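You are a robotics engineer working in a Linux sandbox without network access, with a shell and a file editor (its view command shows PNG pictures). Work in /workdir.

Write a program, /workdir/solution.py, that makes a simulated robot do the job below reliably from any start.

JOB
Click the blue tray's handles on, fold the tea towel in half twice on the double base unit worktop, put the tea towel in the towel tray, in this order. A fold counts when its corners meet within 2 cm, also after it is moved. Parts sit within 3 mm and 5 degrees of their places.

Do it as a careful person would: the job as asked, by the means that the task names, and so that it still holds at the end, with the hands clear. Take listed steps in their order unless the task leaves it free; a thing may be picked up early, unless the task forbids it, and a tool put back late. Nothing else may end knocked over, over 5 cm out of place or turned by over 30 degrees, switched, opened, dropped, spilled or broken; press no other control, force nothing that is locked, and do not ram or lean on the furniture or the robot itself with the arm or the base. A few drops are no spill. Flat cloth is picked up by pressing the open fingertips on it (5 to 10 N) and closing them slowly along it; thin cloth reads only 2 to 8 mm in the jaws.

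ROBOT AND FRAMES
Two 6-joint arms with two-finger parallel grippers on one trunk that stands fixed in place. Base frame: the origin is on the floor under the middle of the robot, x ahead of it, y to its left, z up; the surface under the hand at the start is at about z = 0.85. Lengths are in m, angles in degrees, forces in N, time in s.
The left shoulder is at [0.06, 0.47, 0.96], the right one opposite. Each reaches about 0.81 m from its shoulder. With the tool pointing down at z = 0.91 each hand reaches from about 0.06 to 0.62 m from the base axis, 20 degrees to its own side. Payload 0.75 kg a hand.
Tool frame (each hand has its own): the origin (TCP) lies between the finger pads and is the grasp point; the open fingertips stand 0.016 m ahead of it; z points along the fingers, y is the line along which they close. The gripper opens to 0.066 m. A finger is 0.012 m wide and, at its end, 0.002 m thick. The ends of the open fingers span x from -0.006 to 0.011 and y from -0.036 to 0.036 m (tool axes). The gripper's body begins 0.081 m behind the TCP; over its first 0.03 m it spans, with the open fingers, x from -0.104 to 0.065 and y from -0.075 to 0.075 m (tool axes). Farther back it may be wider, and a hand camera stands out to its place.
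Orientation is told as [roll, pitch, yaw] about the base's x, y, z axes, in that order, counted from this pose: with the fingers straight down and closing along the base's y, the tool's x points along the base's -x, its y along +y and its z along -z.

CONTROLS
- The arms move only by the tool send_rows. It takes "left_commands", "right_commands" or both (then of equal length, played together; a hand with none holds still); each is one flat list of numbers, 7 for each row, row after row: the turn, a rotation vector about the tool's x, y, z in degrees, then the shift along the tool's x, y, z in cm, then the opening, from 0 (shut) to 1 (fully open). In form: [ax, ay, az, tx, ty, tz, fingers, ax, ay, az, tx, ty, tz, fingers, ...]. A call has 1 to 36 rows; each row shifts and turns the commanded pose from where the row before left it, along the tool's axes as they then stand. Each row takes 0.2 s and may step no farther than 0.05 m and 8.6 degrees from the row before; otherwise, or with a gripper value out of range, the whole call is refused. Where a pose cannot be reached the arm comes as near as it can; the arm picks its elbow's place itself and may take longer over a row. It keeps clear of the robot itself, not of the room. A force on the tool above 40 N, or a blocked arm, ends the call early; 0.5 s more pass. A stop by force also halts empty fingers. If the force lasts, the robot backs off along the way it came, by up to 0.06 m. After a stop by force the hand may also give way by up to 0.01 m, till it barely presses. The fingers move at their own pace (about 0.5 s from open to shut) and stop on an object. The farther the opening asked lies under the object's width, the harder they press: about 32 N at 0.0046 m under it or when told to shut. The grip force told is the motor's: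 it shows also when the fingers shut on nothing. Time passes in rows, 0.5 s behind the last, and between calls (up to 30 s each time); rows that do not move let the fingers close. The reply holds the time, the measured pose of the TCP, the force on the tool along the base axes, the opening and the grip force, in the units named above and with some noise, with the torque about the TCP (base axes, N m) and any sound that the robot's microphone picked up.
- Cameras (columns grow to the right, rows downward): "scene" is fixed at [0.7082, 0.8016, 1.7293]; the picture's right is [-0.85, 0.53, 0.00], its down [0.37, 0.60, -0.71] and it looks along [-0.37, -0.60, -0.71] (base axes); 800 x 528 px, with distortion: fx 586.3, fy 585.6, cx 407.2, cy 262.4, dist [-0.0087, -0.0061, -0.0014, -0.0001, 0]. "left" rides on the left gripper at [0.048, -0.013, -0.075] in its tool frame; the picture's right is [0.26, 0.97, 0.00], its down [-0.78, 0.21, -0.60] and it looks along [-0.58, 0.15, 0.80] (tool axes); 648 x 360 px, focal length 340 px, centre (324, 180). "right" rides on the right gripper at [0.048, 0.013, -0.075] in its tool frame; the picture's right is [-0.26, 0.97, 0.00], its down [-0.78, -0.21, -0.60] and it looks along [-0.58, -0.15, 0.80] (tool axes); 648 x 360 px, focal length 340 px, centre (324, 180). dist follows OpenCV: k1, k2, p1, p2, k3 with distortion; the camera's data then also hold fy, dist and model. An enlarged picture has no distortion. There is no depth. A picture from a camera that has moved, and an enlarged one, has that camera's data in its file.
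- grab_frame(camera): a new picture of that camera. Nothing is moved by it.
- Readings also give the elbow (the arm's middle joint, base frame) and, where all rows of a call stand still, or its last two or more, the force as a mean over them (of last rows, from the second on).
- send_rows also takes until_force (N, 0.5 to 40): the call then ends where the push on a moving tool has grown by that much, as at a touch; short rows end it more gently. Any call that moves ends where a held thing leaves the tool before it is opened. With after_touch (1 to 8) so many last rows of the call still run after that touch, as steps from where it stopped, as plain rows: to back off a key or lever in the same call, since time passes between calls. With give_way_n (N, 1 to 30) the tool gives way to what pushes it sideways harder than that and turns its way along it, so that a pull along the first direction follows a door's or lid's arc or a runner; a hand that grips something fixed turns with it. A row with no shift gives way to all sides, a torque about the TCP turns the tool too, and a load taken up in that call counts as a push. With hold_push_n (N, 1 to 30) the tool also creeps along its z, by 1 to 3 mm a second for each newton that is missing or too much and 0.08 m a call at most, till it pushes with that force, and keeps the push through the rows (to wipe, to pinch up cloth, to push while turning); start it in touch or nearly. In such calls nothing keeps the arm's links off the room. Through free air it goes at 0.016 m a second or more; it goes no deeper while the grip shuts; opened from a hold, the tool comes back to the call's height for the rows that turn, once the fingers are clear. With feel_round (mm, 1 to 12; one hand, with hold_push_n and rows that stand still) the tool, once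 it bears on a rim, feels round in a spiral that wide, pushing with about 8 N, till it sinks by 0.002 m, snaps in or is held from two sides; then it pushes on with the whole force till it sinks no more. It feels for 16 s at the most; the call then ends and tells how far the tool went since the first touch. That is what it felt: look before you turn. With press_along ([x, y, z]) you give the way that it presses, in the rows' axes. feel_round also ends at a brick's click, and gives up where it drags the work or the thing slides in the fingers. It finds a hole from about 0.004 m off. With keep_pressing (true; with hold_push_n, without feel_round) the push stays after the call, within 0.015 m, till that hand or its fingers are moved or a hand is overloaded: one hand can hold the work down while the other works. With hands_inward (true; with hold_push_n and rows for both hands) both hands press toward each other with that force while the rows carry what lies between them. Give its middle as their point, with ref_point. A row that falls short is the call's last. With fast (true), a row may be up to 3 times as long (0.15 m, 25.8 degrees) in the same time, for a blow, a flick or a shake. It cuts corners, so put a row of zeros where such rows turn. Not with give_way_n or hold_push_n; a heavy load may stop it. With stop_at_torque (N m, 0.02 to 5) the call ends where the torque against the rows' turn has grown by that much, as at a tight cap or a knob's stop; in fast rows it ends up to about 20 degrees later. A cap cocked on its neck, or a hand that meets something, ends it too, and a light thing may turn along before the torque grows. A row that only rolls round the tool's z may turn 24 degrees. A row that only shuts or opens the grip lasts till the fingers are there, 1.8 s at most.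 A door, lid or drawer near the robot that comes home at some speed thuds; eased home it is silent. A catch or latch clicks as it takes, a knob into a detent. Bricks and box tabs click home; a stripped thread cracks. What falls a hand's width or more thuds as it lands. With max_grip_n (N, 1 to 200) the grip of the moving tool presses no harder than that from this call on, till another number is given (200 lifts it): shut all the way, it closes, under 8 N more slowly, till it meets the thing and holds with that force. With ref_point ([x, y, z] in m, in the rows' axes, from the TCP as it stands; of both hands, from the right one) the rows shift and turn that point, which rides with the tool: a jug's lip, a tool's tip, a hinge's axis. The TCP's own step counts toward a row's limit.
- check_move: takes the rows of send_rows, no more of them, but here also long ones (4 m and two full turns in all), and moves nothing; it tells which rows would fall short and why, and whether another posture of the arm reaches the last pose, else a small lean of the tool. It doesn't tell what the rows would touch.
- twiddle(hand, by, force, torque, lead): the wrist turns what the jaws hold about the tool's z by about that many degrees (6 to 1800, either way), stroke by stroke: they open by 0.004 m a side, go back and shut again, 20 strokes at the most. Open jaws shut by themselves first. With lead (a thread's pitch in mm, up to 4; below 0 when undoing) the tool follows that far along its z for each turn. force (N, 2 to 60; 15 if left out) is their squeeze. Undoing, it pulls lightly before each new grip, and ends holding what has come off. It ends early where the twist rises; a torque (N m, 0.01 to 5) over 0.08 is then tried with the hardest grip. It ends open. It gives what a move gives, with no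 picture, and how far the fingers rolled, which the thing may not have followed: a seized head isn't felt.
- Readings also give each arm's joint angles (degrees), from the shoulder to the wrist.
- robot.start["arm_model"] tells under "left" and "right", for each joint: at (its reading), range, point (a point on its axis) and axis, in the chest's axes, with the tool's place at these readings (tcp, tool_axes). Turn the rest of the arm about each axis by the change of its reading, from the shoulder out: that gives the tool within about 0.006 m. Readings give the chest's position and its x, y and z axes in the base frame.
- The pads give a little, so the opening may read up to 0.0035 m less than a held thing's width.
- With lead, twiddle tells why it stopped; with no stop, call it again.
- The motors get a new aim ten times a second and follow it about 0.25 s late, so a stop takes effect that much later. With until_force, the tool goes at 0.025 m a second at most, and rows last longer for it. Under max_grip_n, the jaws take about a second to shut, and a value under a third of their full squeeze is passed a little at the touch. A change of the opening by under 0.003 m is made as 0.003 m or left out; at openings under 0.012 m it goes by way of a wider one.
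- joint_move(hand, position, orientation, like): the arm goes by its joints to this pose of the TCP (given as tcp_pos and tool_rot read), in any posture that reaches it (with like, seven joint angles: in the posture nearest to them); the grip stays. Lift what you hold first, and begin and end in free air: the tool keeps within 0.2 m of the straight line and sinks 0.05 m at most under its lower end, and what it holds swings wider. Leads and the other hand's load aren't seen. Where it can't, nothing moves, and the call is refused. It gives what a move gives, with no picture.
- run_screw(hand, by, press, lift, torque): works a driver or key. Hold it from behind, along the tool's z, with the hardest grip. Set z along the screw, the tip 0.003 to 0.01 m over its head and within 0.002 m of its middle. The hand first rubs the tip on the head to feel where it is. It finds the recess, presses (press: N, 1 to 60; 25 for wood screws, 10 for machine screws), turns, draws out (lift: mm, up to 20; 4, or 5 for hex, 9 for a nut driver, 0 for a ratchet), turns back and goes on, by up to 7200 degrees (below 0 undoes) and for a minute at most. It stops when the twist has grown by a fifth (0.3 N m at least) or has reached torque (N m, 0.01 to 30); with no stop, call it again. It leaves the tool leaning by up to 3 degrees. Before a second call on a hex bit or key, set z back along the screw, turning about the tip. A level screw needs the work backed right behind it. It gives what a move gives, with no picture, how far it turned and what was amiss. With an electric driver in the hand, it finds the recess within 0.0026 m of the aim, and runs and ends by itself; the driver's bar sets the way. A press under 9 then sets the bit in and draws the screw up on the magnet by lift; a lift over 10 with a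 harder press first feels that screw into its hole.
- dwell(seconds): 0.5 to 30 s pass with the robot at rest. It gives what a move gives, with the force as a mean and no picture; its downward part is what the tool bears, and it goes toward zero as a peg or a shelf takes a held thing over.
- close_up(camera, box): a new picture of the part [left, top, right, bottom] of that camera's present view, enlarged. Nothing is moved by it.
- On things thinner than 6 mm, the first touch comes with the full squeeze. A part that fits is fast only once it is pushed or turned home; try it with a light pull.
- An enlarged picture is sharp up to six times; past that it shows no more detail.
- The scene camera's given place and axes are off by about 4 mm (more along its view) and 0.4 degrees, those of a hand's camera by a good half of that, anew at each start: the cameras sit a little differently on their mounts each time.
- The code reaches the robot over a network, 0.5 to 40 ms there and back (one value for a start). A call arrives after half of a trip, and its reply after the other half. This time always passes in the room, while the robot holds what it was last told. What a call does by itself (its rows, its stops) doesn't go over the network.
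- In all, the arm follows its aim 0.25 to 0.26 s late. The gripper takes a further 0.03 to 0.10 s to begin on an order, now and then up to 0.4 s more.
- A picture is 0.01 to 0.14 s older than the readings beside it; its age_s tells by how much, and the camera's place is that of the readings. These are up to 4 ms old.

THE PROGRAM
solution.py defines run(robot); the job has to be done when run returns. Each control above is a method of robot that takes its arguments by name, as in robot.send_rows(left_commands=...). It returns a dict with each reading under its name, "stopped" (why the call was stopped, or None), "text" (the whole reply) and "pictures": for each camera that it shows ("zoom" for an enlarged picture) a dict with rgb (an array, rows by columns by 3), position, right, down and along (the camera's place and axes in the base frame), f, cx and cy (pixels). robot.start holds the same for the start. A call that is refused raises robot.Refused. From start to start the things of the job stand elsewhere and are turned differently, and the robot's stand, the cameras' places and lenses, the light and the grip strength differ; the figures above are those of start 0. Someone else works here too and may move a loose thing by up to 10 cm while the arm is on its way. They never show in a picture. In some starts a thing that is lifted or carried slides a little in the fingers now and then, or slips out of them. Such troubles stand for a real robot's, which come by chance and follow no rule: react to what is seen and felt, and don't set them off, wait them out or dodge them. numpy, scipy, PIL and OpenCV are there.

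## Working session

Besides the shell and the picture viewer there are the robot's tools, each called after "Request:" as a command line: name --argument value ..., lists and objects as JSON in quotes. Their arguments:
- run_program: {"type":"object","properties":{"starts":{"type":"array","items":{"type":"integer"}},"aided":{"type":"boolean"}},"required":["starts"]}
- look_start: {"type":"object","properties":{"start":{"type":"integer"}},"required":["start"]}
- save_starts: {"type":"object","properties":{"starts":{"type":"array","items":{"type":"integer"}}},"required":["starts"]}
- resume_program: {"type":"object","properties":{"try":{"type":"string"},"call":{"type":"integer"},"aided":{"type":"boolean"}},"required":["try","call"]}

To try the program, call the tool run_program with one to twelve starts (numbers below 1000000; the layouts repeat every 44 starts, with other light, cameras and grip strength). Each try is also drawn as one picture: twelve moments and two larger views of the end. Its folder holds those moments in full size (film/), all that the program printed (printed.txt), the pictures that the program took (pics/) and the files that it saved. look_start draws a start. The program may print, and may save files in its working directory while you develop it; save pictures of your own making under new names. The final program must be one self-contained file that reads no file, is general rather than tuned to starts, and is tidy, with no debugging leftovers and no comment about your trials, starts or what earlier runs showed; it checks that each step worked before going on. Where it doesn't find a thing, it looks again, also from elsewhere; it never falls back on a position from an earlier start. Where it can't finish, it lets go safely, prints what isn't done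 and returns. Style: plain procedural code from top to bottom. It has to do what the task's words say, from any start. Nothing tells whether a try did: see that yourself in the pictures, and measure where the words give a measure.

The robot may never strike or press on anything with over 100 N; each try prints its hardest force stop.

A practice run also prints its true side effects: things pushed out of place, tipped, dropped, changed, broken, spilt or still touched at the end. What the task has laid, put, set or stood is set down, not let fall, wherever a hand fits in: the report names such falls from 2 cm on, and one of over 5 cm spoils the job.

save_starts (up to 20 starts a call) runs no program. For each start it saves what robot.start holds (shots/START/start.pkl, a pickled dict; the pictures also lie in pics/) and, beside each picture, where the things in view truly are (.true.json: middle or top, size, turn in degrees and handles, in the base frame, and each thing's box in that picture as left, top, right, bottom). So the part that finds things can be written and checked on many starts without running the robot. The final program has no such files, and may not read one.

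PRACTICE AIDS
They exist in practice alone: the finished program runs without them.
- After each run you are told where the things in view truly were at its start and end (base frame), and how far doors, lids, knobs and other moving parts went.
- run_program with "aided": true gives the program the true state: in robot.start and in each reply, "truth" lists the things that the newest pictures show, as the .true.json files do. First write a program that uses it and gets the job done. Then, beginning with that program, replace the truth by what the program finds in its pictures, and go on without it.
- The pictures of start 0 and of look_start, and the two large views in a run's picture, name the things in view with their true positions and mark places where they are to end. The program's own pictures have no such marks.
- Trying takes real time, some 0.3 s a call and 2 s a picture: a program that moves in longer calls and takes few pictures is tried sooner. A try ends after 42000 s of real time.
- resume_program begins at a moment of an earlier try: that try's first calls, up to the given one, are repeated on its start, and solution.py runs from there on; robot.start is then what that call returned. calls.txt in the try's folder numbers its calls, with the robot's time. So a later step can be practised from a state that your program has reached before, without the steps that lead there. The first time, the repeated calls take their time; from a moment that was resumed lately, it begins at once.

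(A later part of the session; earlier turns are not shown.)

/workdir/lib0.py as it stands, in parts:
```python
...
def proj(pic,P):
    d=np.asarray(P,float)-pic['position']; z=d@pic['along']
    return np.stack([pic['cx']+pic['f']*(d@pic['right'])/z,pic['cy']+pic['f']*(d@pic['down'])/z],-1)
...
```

View /workdir/v/a.jpg

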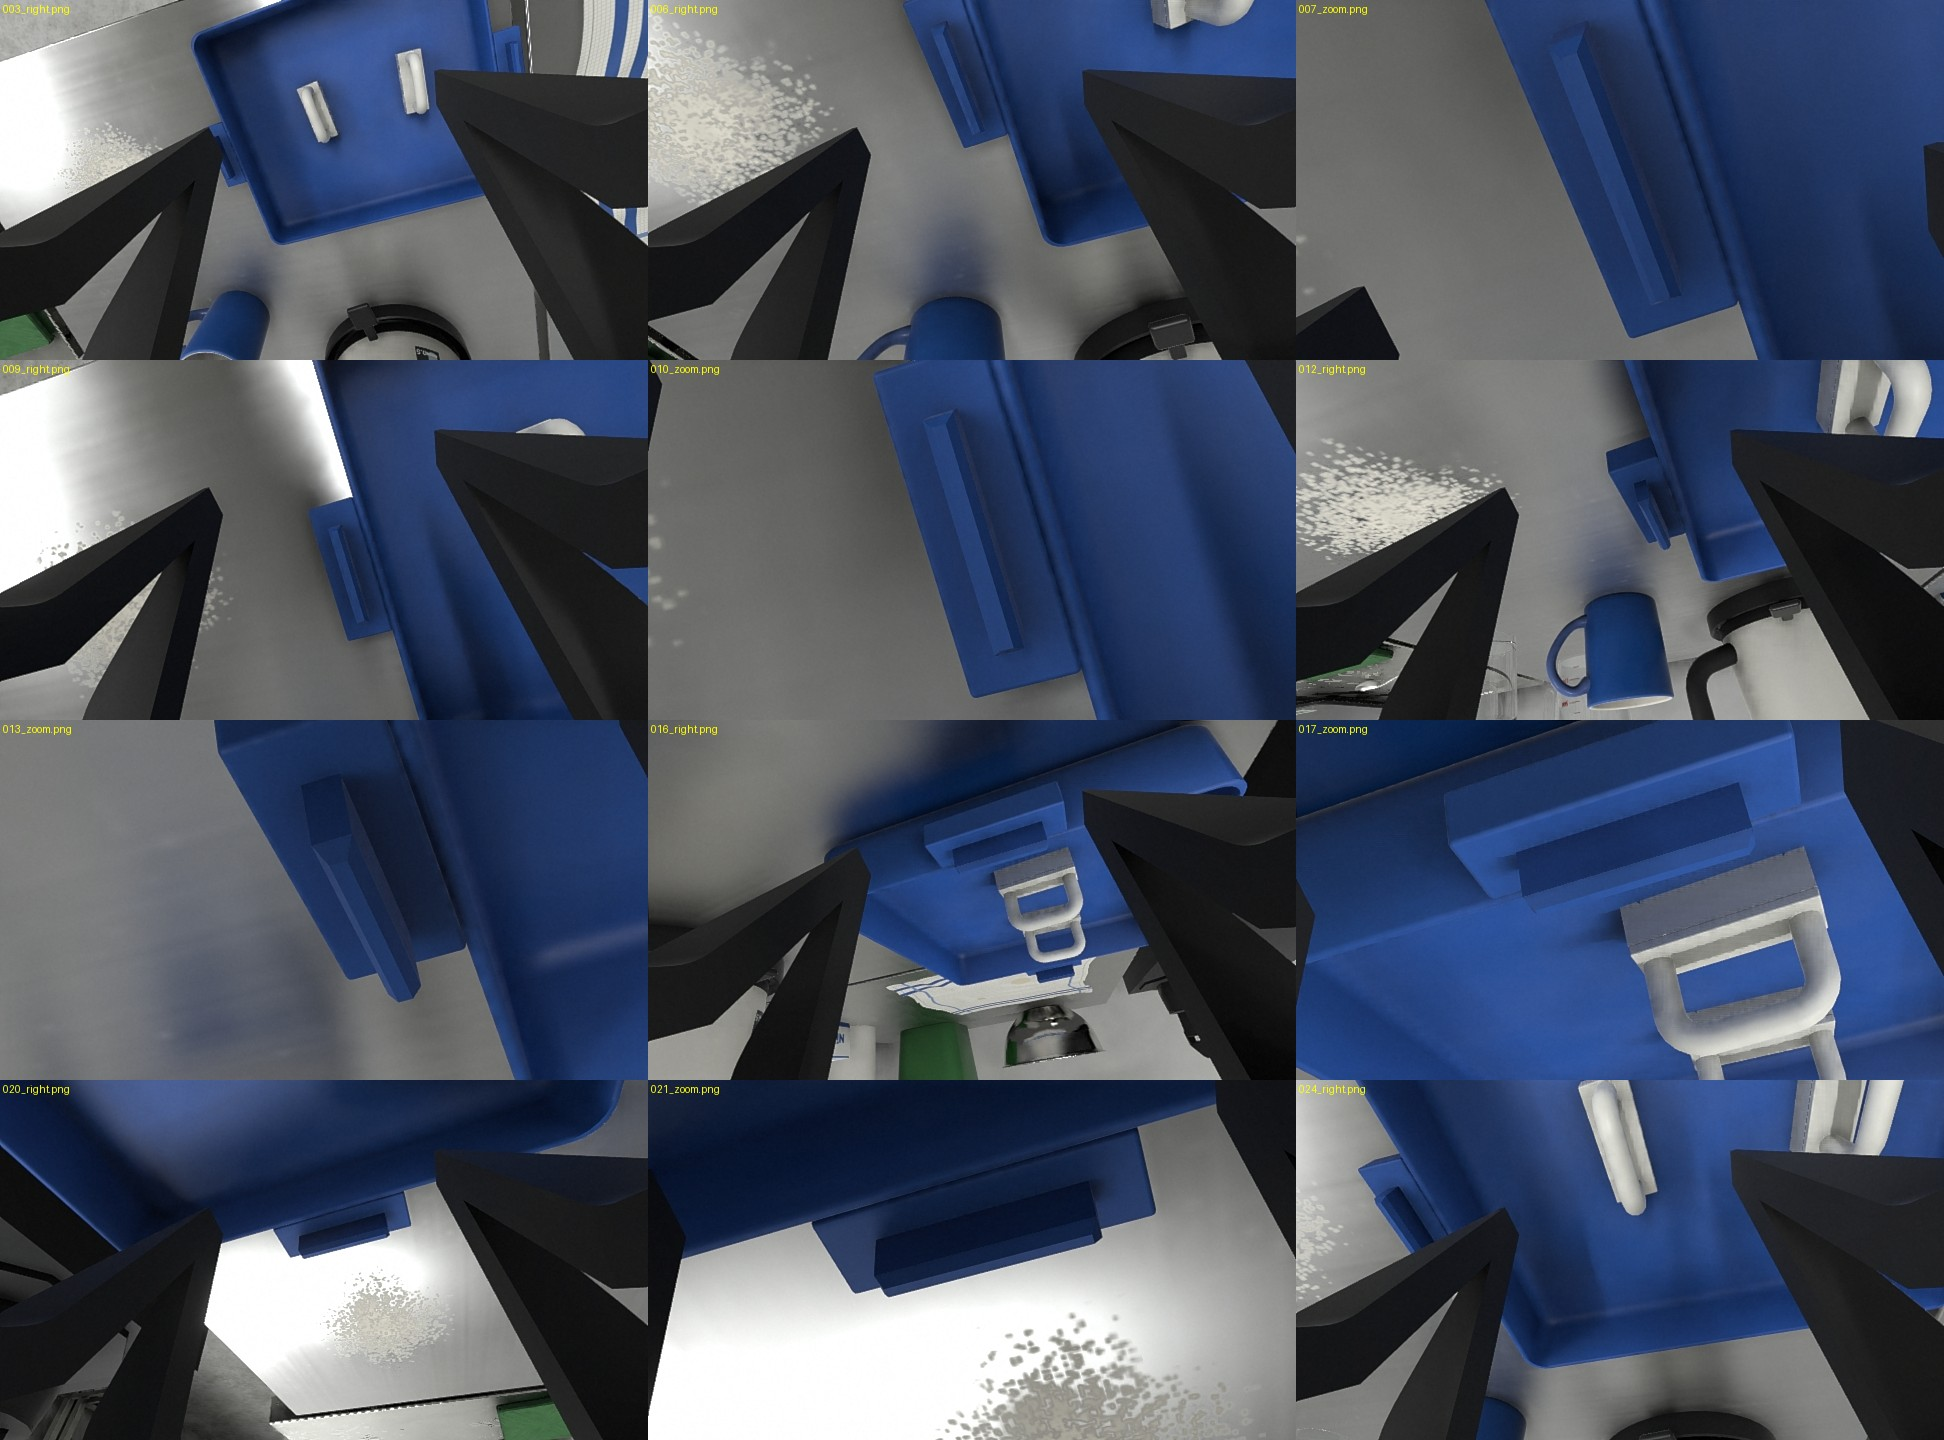

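View /workdir/v/b.jpg

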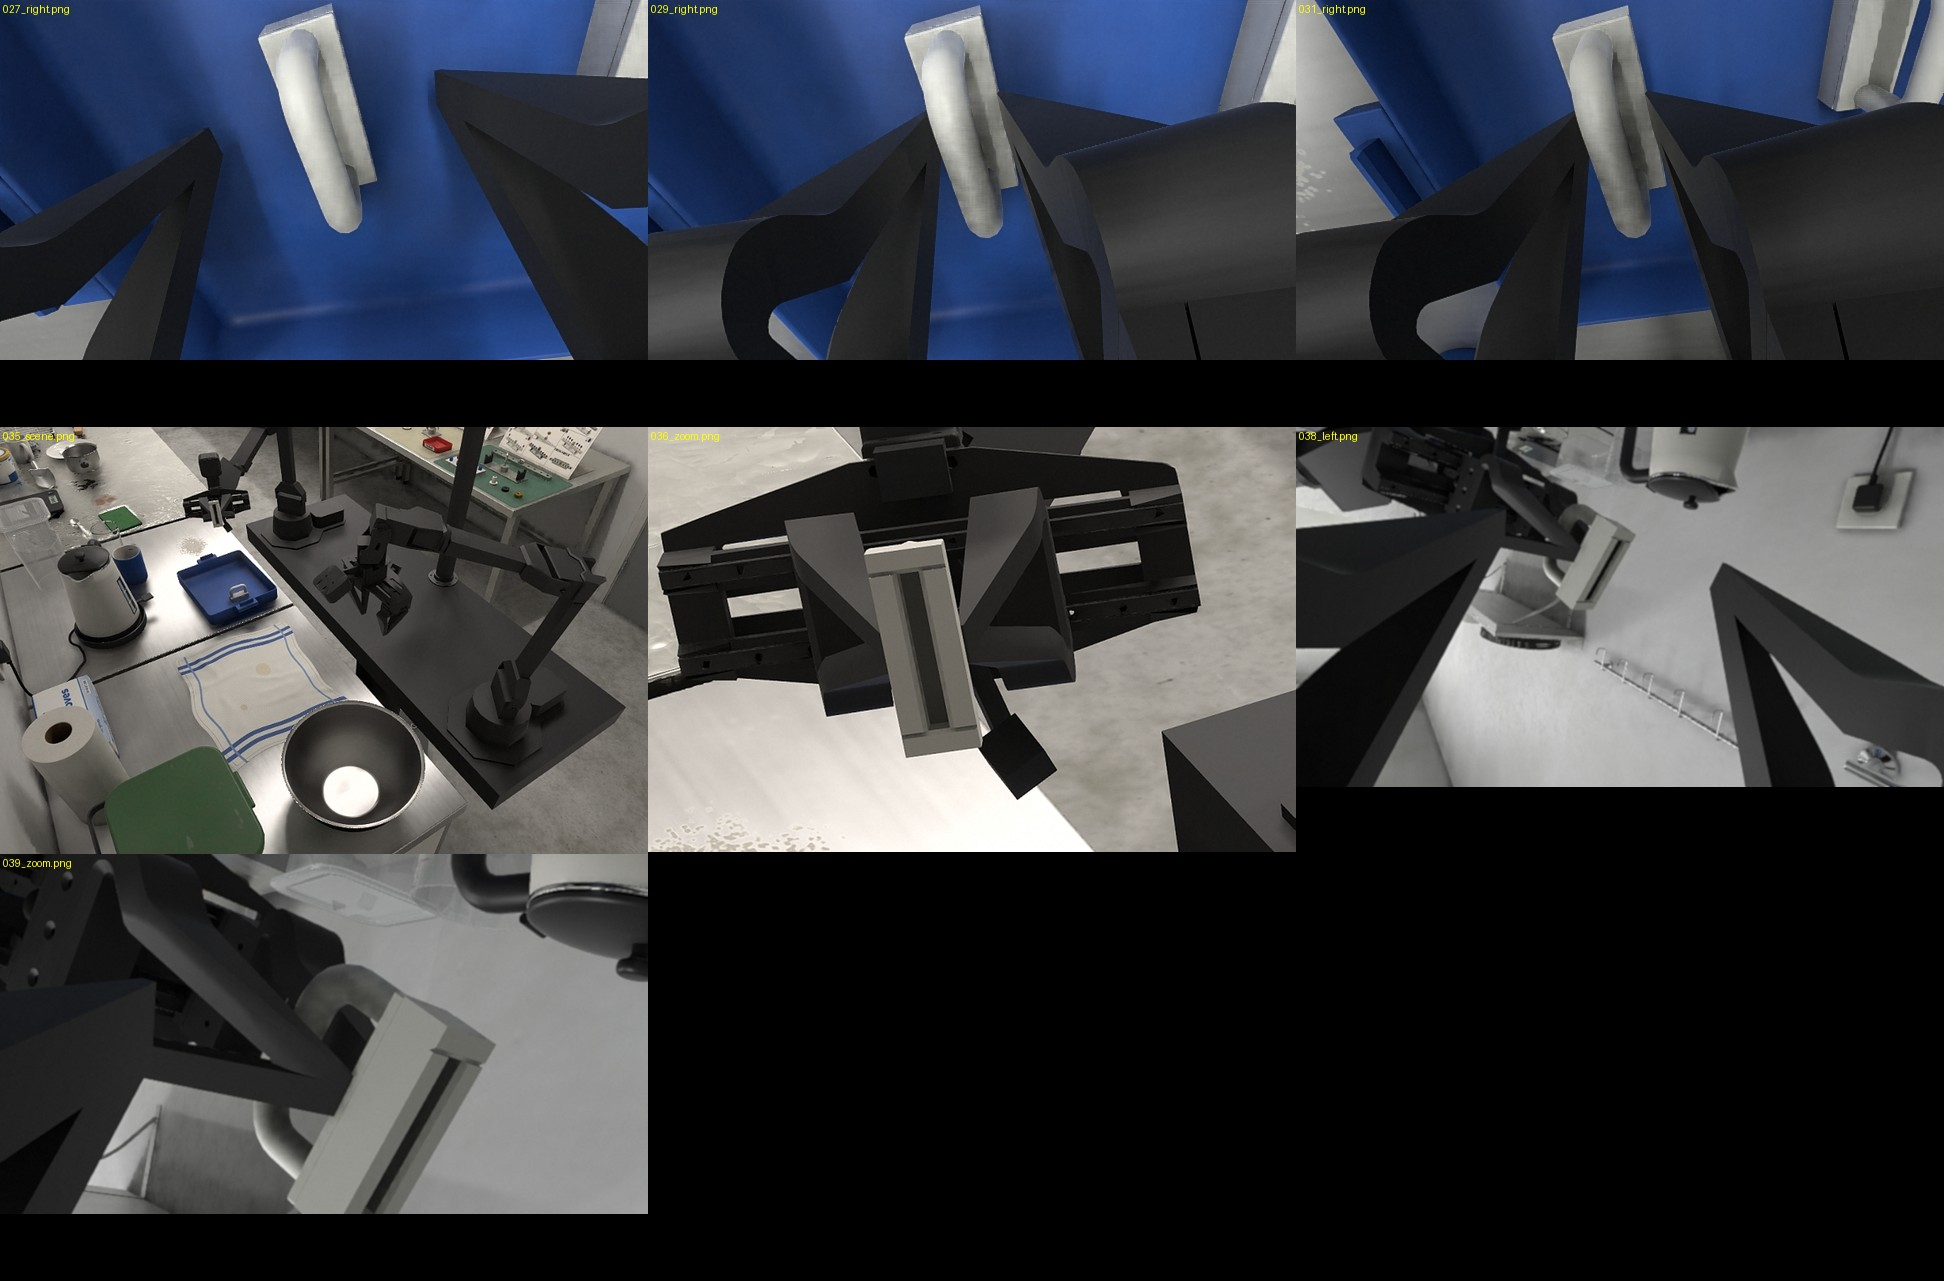

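```bash
cd /workdir; cat > vis.py <<'E'
import numpy as np, cv2, json
from PIL import Image
from scipy.spatial.transform import Rotation as Rot
from scipy.ndimage import map_coordinates
def load(path):
    j=json.load(open(path[:-4]+'.json'))
    p={k:(np.array(v) if isinstance(v,list) else v) for k,v in j.items()}
    p['rgb']=np.array(Image.open(path).convert('RGB'));return p
def T(R,p):
    M=np.eye(4);M[:3,:3]=R;M[:3,3]=p;return M
def camT(pic):
    R=np.array([pic['right'],pic['down'],pic['along']]).T
    u,_,v=np.linalg.svd(R)
    return T(u@v,pic['position'])
def Rz(d): return Rot.from_euler('z',d,degrees=True).as_matrix()
def app(M,P): return P@M[:3,:3].T+M[:3,3]
def pix(pic,Pc):
    z=np.maximum(Pc[...,2],1e-3)
    return np.stack([pic['cx']+pic['f']*Pc[...,0]/z,pic['cy']+pic.get('fy',pic['f'])*Pc[...,1]/z],-1)-0.5
def box(x0,x1,y0,y1,z0,z1): return np.array([[x,y,z] for x in(x0,x1) for y in(y0,y1) for z in(z0,z1)])
def rrect(a,b,r,z):
    t=np.linspace(0,np.pi/2,5)
    return np.array([[sx*(a-r+r*np.cos(u)),sy*(b-r+r*np.sin(u)),z] for sx in(1,-1) for sy in(1,-1) for u in t])
def tray_parts(s):
    a,b,r,h,lx,ly,lt,lb,tx,tw,tl,tt,ins=s
    parts=[np.vstack([rrect(a,b,r,h),rrect(a-ins,b-ins,r,0.001)])]
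    for g in(1,-1):
        parts.append(box(g*(a-0.002),g*lx,-ly,ly,lb,lt))
        parts.append(np.vstack([box(g*tx-tw,g*tx+tw,-tl,tl,lt,tt-0.003),box(g*tx-tw+0.0015,g*tx+tw-0.0015,-tl+0.0015,tl-0.0015,tt,tt)]))
    return parts
def handle_parts(s):
    w,l,h,u,top,r,bend=s
    parts=[box(-w,w,-l,l,0,h)]
    zc=top-r
    path=[(u,h)]+[(u-bend+bend*np.cos(t),zc-bend+bend*np.sin(t)) for t in np.linspace(0,np.pi/2,4)]
    path=path+[(-y,z) for y,z in path[::-1]]
    ang=np.r_[0,np.linspace(0,np.pi/2,4),np.linspace(np.pi/2,np.pi,4),np.pi]
    t=np.linspace(0,2*np.pi,12,endpoint=False)
    rings=[np.c_[r*np.sin(t),y+r*np.cos(t)*np.cos(a),z+r*np.cos(t)*np.sin(a)] for (y,z),a in zip(path,ang)]
    return parts+[np.vstack(rings[i:i+2]) for i in range(len(rings)-1)]
def outline(parts,eye,step):
    """returns index triples & weights so that the shape can be varied"""
    allp=np.vstack(parts);z=allp.mean(0)-eye
    if eye[2]>allp[:,2].max()+0.02: z=np.array([0,0,-1.])
    z=z/np.linalg.norm(z);x=np.cross(z,[0.31,0.77,0.1]);x/=np.linalg.norm(x);y=np.cross(z,x)
    fl=lambda P:np.c_[(P-eye)@x,(P-eye)@y]/((P-eye)@z)[:,None]*1000
    hulls=[];off=0
    for p in parts:
        q=fl(p).astype(np.float32);i=cv2.convexHull(q,returnPoints=False)[:,0];hulls.append((i+off,q[i]));off+=len(p)
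    A,B,W,K=[],[],[],[]
    for k,(i,q) in enumerate(hulls):
        for a,b in zip(i,np.roll(i,-1)):
            L=np.linalg.norm(allp[a]-allp[b]);n=int(L/step+0.5)
            if n:A+=[a]*n;B+=[b]*n;W+=list((np.arange(n)+.5)/n);K+=[k]*n
    A,B,W,K=map(np.array,(A,B,W,K))
    P=allp[A]*(1-W[:,None])+allp[B]*W[:,None];Q=fl(P);keep=np.ones(len(P),bool)
    for k,(i,q) in enumerate(hulls):
        e=np.roll(q,-1,0)-q;e/=np.linalg.norm(e,axis=1,keepdims=True)+1e-9
        d=e[None,:,0]*(Q[:,None,1]-q[None,:,1])-e[None,:,1]*(Q[:,None,0]-q[None,:,0])
        keep&=~((d.min(1)>0.0)&(K!=k))
    return A[keep],B[keep],W[keep]
def blueness(c): return (c[...,2]-c[...,0])/(c[...,2]+c[...,0]+25)
def find_edges(pic,uv,n,reach,kind):
    img=pic.setdefault('sm',cv2.GaussianBlur(pic['rgb'].astype(np.float32),(0,0),0.7))
    s=np.arange(-reach-3,reach+3.01,0.5)
    g=(uv[:,None]+s[None,:,None]*n[:,None]).astype(np.float32)
    pr=cv2.remap(img,g[...,0],g[...,1],cv2.INTER_LINEAR,borderMode=cv2.BORDER_REPLICATE)
    inn,out=pr[:,:-12],pr[:,12:]
    gr=np.linalg.norm(pr[:,7:-5]-pr[:,5:-7],axis=2)
    bi,bo=blueness(inn),blueness(out)
    if kind=='tray': ok=(bi>0.3)&(bi-bo>0.15)&(out.max(2)>50)
    else: ok=(bo>0.3)&(bo-bi>0.15)&(inn.max(2)>60)
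    pk=np.zeros_like(ok);pk[:,1:-1]=(gr[:,1:-1]>=gr[:,:-2])&(gr[:,1:-1]>gr[:,2:])
    ss=s[6:-6];sc=np.where(ok&pk&(gr>6),np.sqrt(gr)*np.exp(-0.5*(ss/reach)**2),0)
    k=sc.argmax(1);r=np.arange(len(k));good=sc[r,k]>0;k=np.clip(k,1,len(ss)-2)
    a,b,c=gr[r,k-1],gr[r,k],gr[r,k+1]
    return ss[k]+0.25*(a-c)/np.minimum(a-2*b+c,-1e-6)*good,good
def match(pic,parts,M,reach,kind,step):
    eye=np.linalg.inv(M)[:3,3];A,B,W=outline(parts,eye,step);V=np.vstack(parts)
    P=V[A]*(1-W[:,None])+V[B]*W[:,None];Pc=app(M,P)
    uv=pix(pic,Pc);t=pix(pic,app(M,P+(V[B]-V[A])*0.01))-uv;t/=np.linalg.norm(t,axis=1,keepdims=True)+1e-12
    n=np.c_[t[:,1],-t[:,0]];H,Wd=pic['rgb'].shape[:2]
    ins=(Pc[:,2]>0.02)&(uv[:,0]>3)&(uv[:,0]<Wd-4)&(uv[:,1]>3)&(uv[:,1]<H-4)
    A,B,W,uv,n,P=A[ins],B[ins],W[ins],uv[ins],n[ins],P[ins]
    if not len(A): return A,B,W,uv,n,P
    d,good=find_edges(pic,uv,n,reach,kind)
    return A[good],B[good],W[good],(uv+d[:,None]*n)[good],n[good],P[good]
def fit(pic,parts,M,kind,reaches=(30,20,12,8,5,3,3),sig=(0.1,0.03),step=0.002):
    M0=M.copy();piv=np.vstack(parts).mean(0)
    for reach in reaches:
        A,B,W,q,n,P=match(pic,parts,M,reach,kind,step)
        if len(P)<8: return M,0,9
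        for it in range(4):
            Pc=app(M,P);r=((q-pix(pic,Pc))*n).sum(1)
            gp=np.c_[n,-(n*Pc[:,:2]).sum(1)/Pc[:,2]]*pic['f']/Pc[:,2:]
            J=np.c_[np.cross(Pc,gp),gp]
            sc=max(0.5,reach/6);w=1/(1+(r/sc)**2)/sc**2/4
            D=M@np.linalg.inv(M0);e=np.r_[Rot.from_matrix(D[:3,:3]).as_rotvec(),D[:3,3]]
            Lm=np.diag(np.repeat(1/np.array(sig)**2,3))
            x=np.linalg.solve(J.T@(J*w[:,None])+Lm,J.T@(w*r)-Lm@e)
            M=T(Rot.from_rotvec(x[:3]).as_matrix(),x[3:])@M
    return M,int((np.abs(r)<1.5).sum()),float(np.median(np.abs(r)))
def draw(pic,items,scale=1):
    im=cv2.resize(pic['rgb'],None,fx=scale,fy=scale,interpolation=cv2.INTER_CUBIC)
    for parts,M,col in items:
        A,B,W=outline(parts,np.linalg.inv(M)[:3,3],0.0015);V=np.vstack(parts)
        Pc=app(M,V[A]*(1-W[:,None])+V[B]*W[:,None])
        for u,v in (pix(pic,Pc[Pc[:,2]>0.02])+.5)*scale-.5:
            if abs(u)<5000 and abs(v)<5000: cv2.circle(im,(int(round(u)),int(round(v))),1 if scale>1 else 0,col,-1)
    return im
E
cat > cal1.py <<'E'
from vis import *
from scipy.optimize import least_squares
import glob
np.set_printoptions(precision=4,suppress=True,linewidth=150)
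s=np.array([0.118,0.105,0.012,0.039,0.138,0.030,0.038,0.026,0.128,0.003,0.02,0.052,0.0])
files=[f'runs/004_start0/pics/{n:03d}_right.png' for n in(7,9,11,14,18,21)]+[f'runs/006_start0/pics/{n:03d}_right.png' for n in(3,6,9,12,16,20,24)]+['runs/004_start0/pics/025_zoom.png']
pics=[load(f) for f in files]
W=T(Rz(-87),[0.385,-0.274,0.85])
Ms=[fit(p,tray_parts(s),np.linalg.inv(camT(p))@W,'tray')[0] for p in pics]
for rnd in range(4):
    ms=[match(p,tray_parts(s),M,5,'tray',0.002) for p,M in zip(pics,Ms)]
    s0=s.copy()
    def res(x):
        V=np.vstack(tray_parts(x[:13]));o=[(x[:13]-s0)/np.array([.002,1e-5,.003,.002,.002,.003,.002,.003,.001,.001,.003,1e-5,.002])]
        for i,(p,M,(A,B,Wt,q,n,P)) in enumerate(zip(pics,Ms,ms)):
            d=x[13+6*i:19+6*i];Mi=T(Rot.from_rotvec(d[:3]).as_matrix(),d[3:])@M
            o.append(((q-pix(p,app(Mi,V[A]*(1-Wt[:,None])+V[B]*Wt[:,None])))*n).sum(1));o.append(d/0.05)
        return np.concatenate(o)
    r=least_squares(res,np.r_[s,np.zeros(6*len(pics))],loss='cauchy',f_scale=0.5,x_scale=0.001,max_nfev=15)
    s=r.x[:13];Ms=[T(Rot.from_rotvec(d[:3]).as_matrix(),d[3:])@M for d,M in zip(r.x[13:].reshape(-1,6),Ms)]
    print(s*1000,np.median(np.abs(r.fun)))
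ims=[]
for f,p,M in zip(files,pics,Ms):
    Ct=W@np.linalg.inv(M);Cr=camT(p);D=Ct@np.linalg.inv(Cr)
    print(f[-20:],'dpos',((Ct[:3,3]-Cr[:3,3])*1000).round(1),'drot base',np.degrees(Rot.from_matrix(D[:3,:3]).as_rotvec()).round(2),'cam',np.degrees(Rot.from_matrix(Cr[:3,:3].T@Ct[:3,:3]).as_rotvec()).round(2))
    ims.append(draw(p,[(tray_parts(s),M,(255,0,0)),(tray_parts(s),np.linalg.inv(Cr)@W,(0,255,0))])[:360,:648])
Image.fromarray(np.vstack([np.hstack(ims[i:i+3]) for i in range(0,12,3)])).save('v/a.png')
E
time python3 cal1.py
```

```text
[117.741  105.0001  11.4209  39.575  137.737   29.8763  39.9077  28.4545 128.1559   2.7655  20.0645  51.9998   0.1731] 0.13521345887658842
[117.6509 105.0001  11.474   39.6102 137.7124  29.9151  39.9922  28.5769 128.0819   2.7838  20.1149  51.9997   0.1676] 0.12816975224004246
[117.6265 105.0002  11.4401  39.6044 137.6729  29.911   39.9543  28.5648 128.0251   2.8084  20.1264  51.9996   0.0986] 0.12767200729926248
[117.6177 105.0003  11.4219  39.5956 137.6819  29.919   39.96    28.5674 128.0348   2.7824  20.1136  51.9995   0.08  ] 0.12469757278630875
0/pics/007_right.png dpos [ 3.1 -0.9  1. ] drot base [-0.45  1.8  -1.64] cam [ 1.64 -1.69  0.76]
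0/pics/009_right.png dpos [ 6.  -1.8  3. ] drot base [-0.11  2.12 -1.07] cam [ 2.14 -0.79  0.67]
0/pics/011_right.png dpos [ 5.4 -3.6  2.3] drot base [-0.29  2.09 -1.28] cam [ 2.04 -1.16  0.74]
0/pics/014_right.png dpos [ 7.7 -3.6  3.5] drot base [ 0.02  2.75 -1.23] cam [ 2.76 -1.    0.68]
0/pics/018_right.png dpos [ 1.1 -1.1  0.9] drot base [-0.15  1.8  -1.93] cam [0.61 0.26 2.56]
0/pics/021_right.png dpos [ 2.  -2.1  0.7] drot base [ 0.47  1.9  -1.79] cam [0.04 0.53 2.6 ]
0/pics/003_right.png dpos [ 6.6 -3.6  3.4] drot base [ 0.1   2.37 -0.74] cam [ 2.37 -0.67  0.35]
0/pics/006_right.png dpos [6.1 0.2 3.9] drot base [ 0.82  2.39 -2.03] cam [ 2.52 -1.07  1.74]
0/pics/009_right.png dpos [4.  4.3 1.5] drot base [-1.46  0.95 -1.53] cam [ 0.79 -1.82  1.2 ]
0/pics/012_right.png dpos [ 4.8 -1.   4.1] drot base [ 0.86  2.54 -2.5 ] cam [ 2.39 -2.3   1.56]
0/pics/016_right.png dpos [ 7.4 -0.7 -0.5] drot base [ 2.41  1.64 -0.73] cam [-2.02  0.59  2.15]
0/pics/020_right.png dpos [ 5.4 -5.6  1.7] drot base [ 0.95  2.12 -2.38] cam [ 0.29 -3.31 -0.01]
0/pics/024_right.png dpos [ 4.6 -1.4 -0.6] drot base [ 0.06  1.36 -2.32] cam [ 1.35 -1.51  1.77]
t0/pics/025_zoom.png dpos [25.7 -0.5 13.8] drot base [ 0.48  0.75 -0.85] cam [-0.01  1.23 -0.03]
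real	0m8.046s
user	0m11.425s
sys	0m0.290s
```

View /workdir/v/a.png

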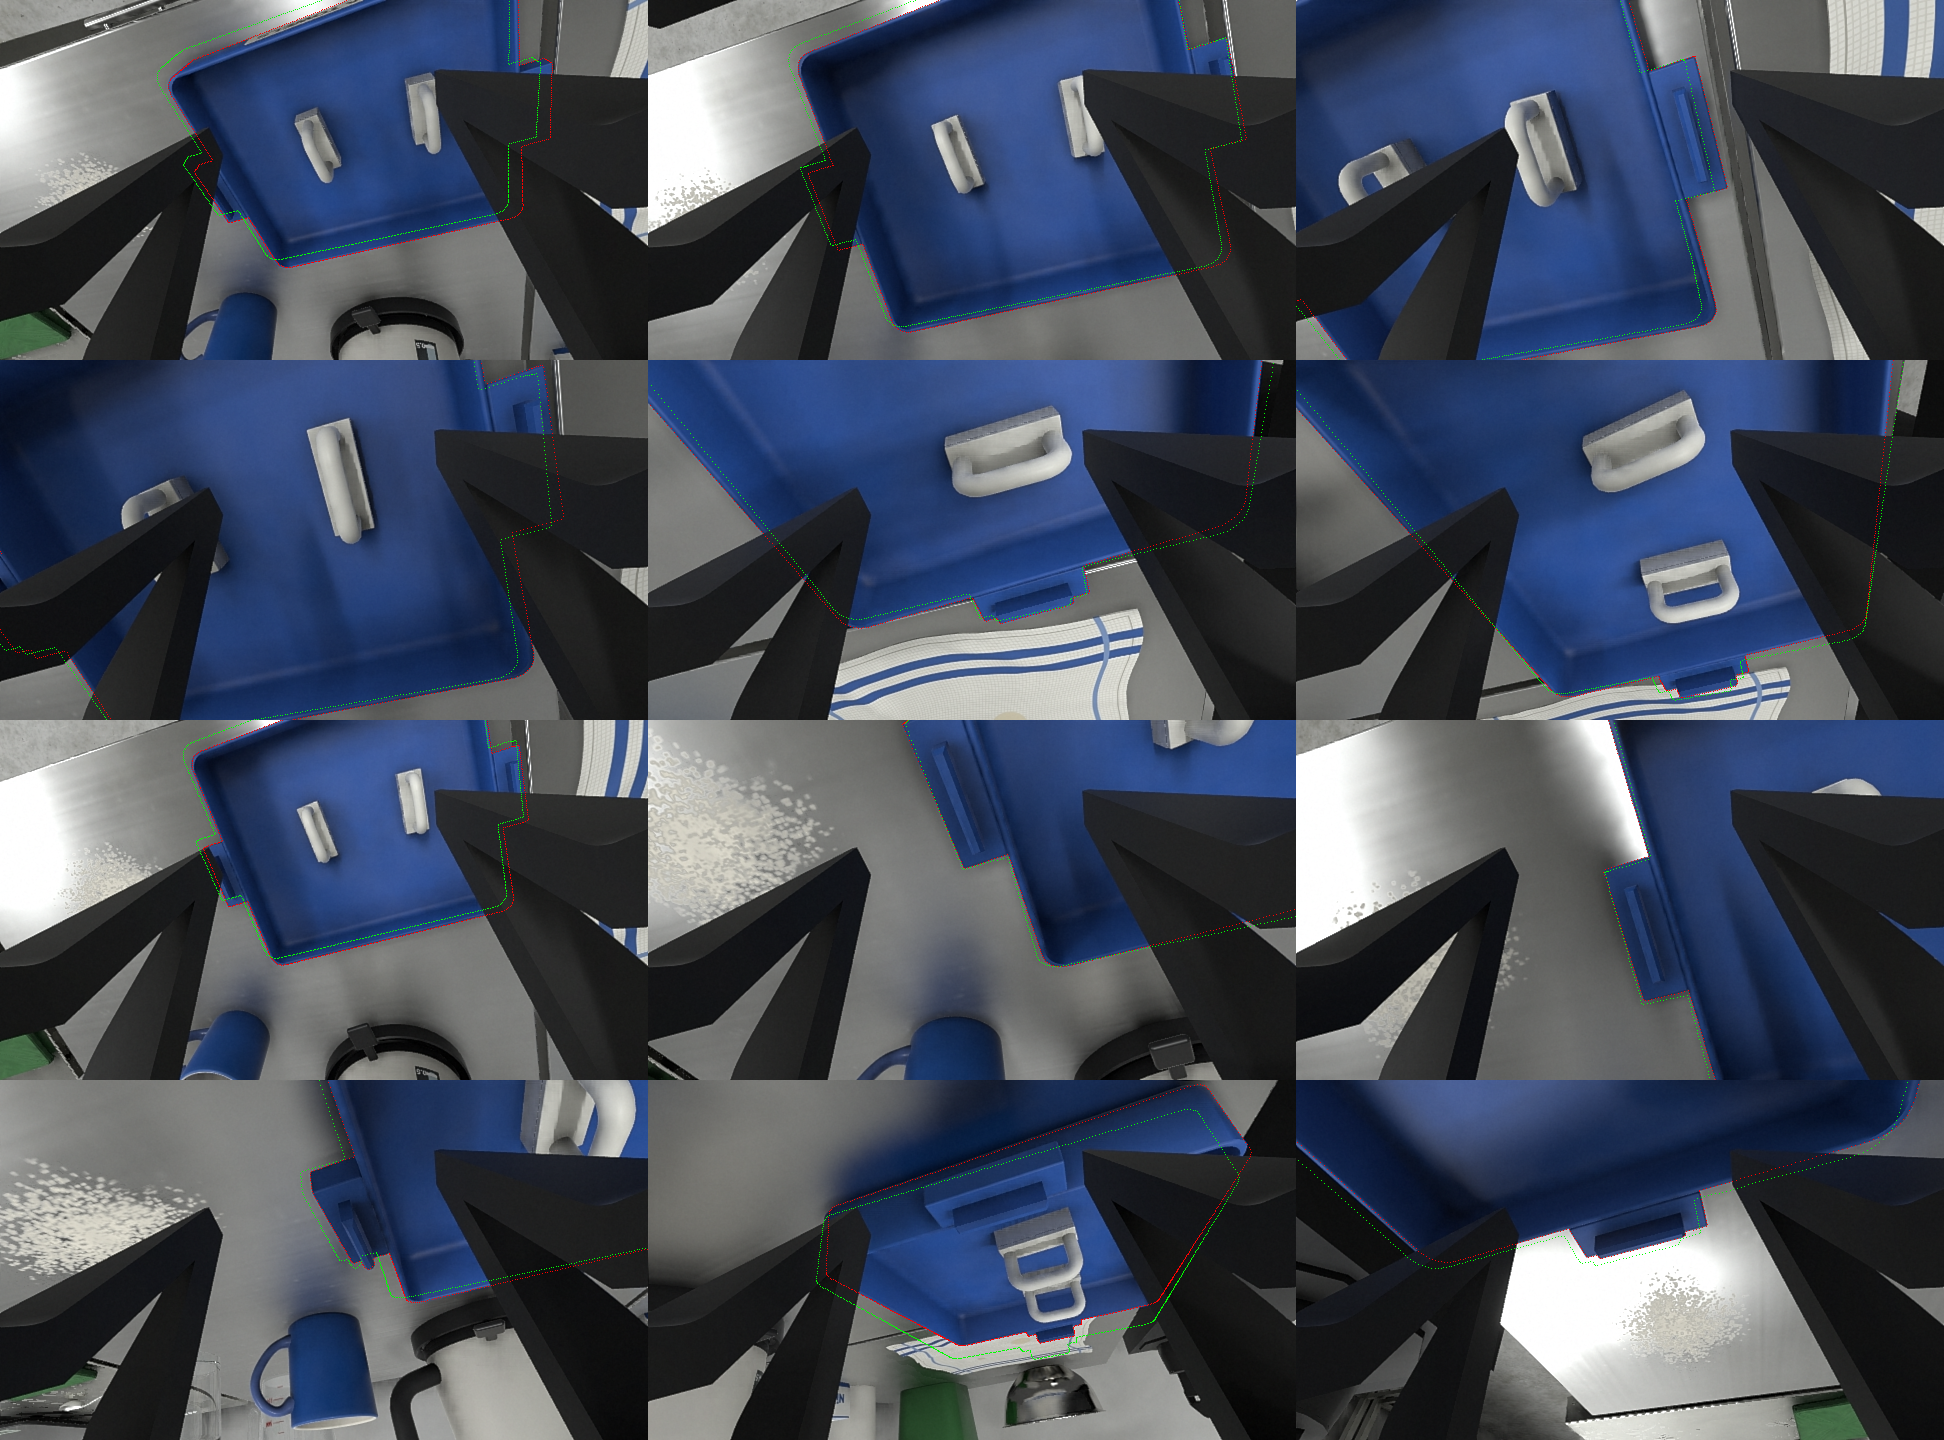

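```bash
cd /workdir; cat > cal2.py <<'E'
from vis import *
from scipy.optimize import least_squares
np.set_printoptions(precision=4,suppress=True,linewidth=150)
st=np.array([0.1177,0.105,0.0115,0.0396,0.1377,0.030,0.040,0.0285,0.128,0.0028,0.020,0.052,0.0])
s=np.array([0.0095,0.0265,0.017,0.021,0.0465,0.0045,0.010])
W=T(Rz(-87),[0.385,-0.274,0.85])
H=[T(Rz(-91),[0.372,-0.219,0.854]),T(Rz(-83),[0.377,-0.309,0.854])]
L=[(4,'007_right',None,1),(4,'009_right',None,1),(4,'011_right',None,0),(4,'014_right',None,0),(4,'014_right','015_zoom',0),(4,'018_right',None,0),(4,'018_right','019_zoom',0),(4,'021_right',None,0),(4,'021_right',None,1),(4,'021_right','022_zoom',1),(6,'024_right',None,1),(6,'016_right','017_zoom',1),(6,'003_right',None,0),(6,'027_right',None,1),(6,'031_right',None,1)]
pics=[];Ms=[];M0=[]
for r,f,z,k in L:
    p=load(f'runs/00{r}_start0/pics/{f}.png')
    if f=='027_right' or f=='031_right':
        M=np.linalg.inv(camT(load(f'runs/00{r}_start0/pics/027_right.png')))@W
    else: M=fit(p,tray_parts(st),np.linalg.inv(camT(p))@W,'tray')[0]
    if z:p=load(f'runs/00{r}_start0/pics/{z}.png')
    M=M@np.linalg.inv(W)@H[k];M0.append(M)
    pics.append(p);Ms.append(fit(p,handle_parts(s),M,'handle',sig=(0.03,0.01),step=0.001)[0])
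for rnd in range(4):
    ms=[match(p,handle_parts(s),M,6,'handle',0.001) for p,M in zip(pics,Ms)]
    s0=s.copy()
    def res(x):
        V=np.vstack(handle_parts(x[:7]));o=[(x[:7]-s0)/np.array([.002,.002,.003,.002,.002,.003,.002])]
        for i,(p,M,(A,B,Wt,q,n,P)) in enumerate(zip(pics,Ms,ms)):
            d=x[7+6*i:13+6*i];Mi=M@T(Rot.from_rotvec(d[:3]).as_matrix(),d[3:])
            o.append(((q-pix(p,app(Mi,V[A]*(1-Wt[:,None])+V[B]*Wt[:,None])))*n).sum(1));
            D=np.linalg.inv(M0[i])@Mi
            o.append(np.r_[Rot.from_matrix(D[:3,:3]).as_rotvec()/0.005,D[:3,3]/0.0003]*(1 if i<13 else 0.01))
        return np.concatenate(o)
    r=least_squares(res,np.r_[s,np.zeros(6*len(pics))],loss='cauchy',f_scale=0.7,x_scale=0.001,max_nfev=15)
    s=r.x[:7];Ms=[M@T(Rot.from_rotvec(d[:3]).as_matrix(),d[3:]) for d,M in zip(r.x[7:].reshape(-1,6),Ms)]
    print(s*1000,np.median(np.abs(r.fun)))
ims=[]
for f,p,M,m0 in zip(L,pics,Ms,M0):
    D=np.linalg.inv(m0)@M
    print(f,(D[:3,3]*1000).round(1),np.degrees(Rot.from_matrix(D[:3,:3]).as_rotvec()).round(1))
    ims.append(draw(p,[(handle_parts(s),M,(255,0,0))])[:360,:648])
Image.fromarray(np.vstack([np.hstack(ims[i:i+3]) for i in range(3,15,3)])).save('v/a.png')
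E
time python3 cal2.py
```

```text
[ 9.9686 26.517  15.9639 21.0488 46.8209  4.6149  9.309 ] 0.1604401309566909
[ 9.995  26.5378 15.8395 21.0584 46.7606  4.6156  9.1692] 0.1392270427519244
[ 9.9882 26.5442 15.8542 21.0642 46.8134  4.6139  9.2503] 0.1421684201280981
[10.0005 26.5445 15.8572 21.0765 46.8143  4.6047  9.2607] 0.13345086033404224
(4, '007_right', None, 1) [ 1.4 -0.4  0.1] [-0.1  0.2  0.2]
(4, '009_right', None, 1) [ 0.5 -0.2 -0. ] [ 0.  -0.1  0. ]
(4, '011_right', None, 0) [1.2 0.2 0. ] [-0.1 -0.   0. ]
(4, '014_right', None, 0) [1.4 0.3 0.1] [-0.2 -0.1  0.4]
(4, '014_right', '015_zoom', 0) [1.2 0.6 0.1] [ 0.  -0.5  0.3]
(4, '018_right', None, 0) [ 0.9  0.2 -0. ] [-0.1  0.   0. ]
(4, '018_right', '019_zoom', 0) [ 0.9  0.1 -0.2] [-0.  -0.1 -0. ]
(4, '021_right', None, 0) [1.4 0.2 0. ] [-0.   0.1  0.1]
(4, '021_right', None, 1) [ 1.7 -0.1 -0.1] [0.  0.  0.1]
(4, '021_right', '022_zoom', 1) [ 1.6  0.  -0.4] [-0.  0.  0.]
(6, '024_right', None, 1) [ 2.9  0.9 -3.2] [ 0.1 -0.4 -0.2]
(6, '016_right', '017_zoom', 1) [ 1.8  1.4 -1.3] [-0.1  1.3  0.5]
(6, '003_right', None, 0) [ 0.2  0.1 -0.1] [-0.2  1.8  0.2]
(6, '027_right', None, 1) [-2.1 -1.  -0.8] [ 1.7 -0.6  2.1]
(6, '031_right', None, 1) [-0.9 -1.2  0.7] [ 1.9 -0.5 -0.5]
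real	0m11.951s
user	0m16.117s
sys	0m0.187s
```

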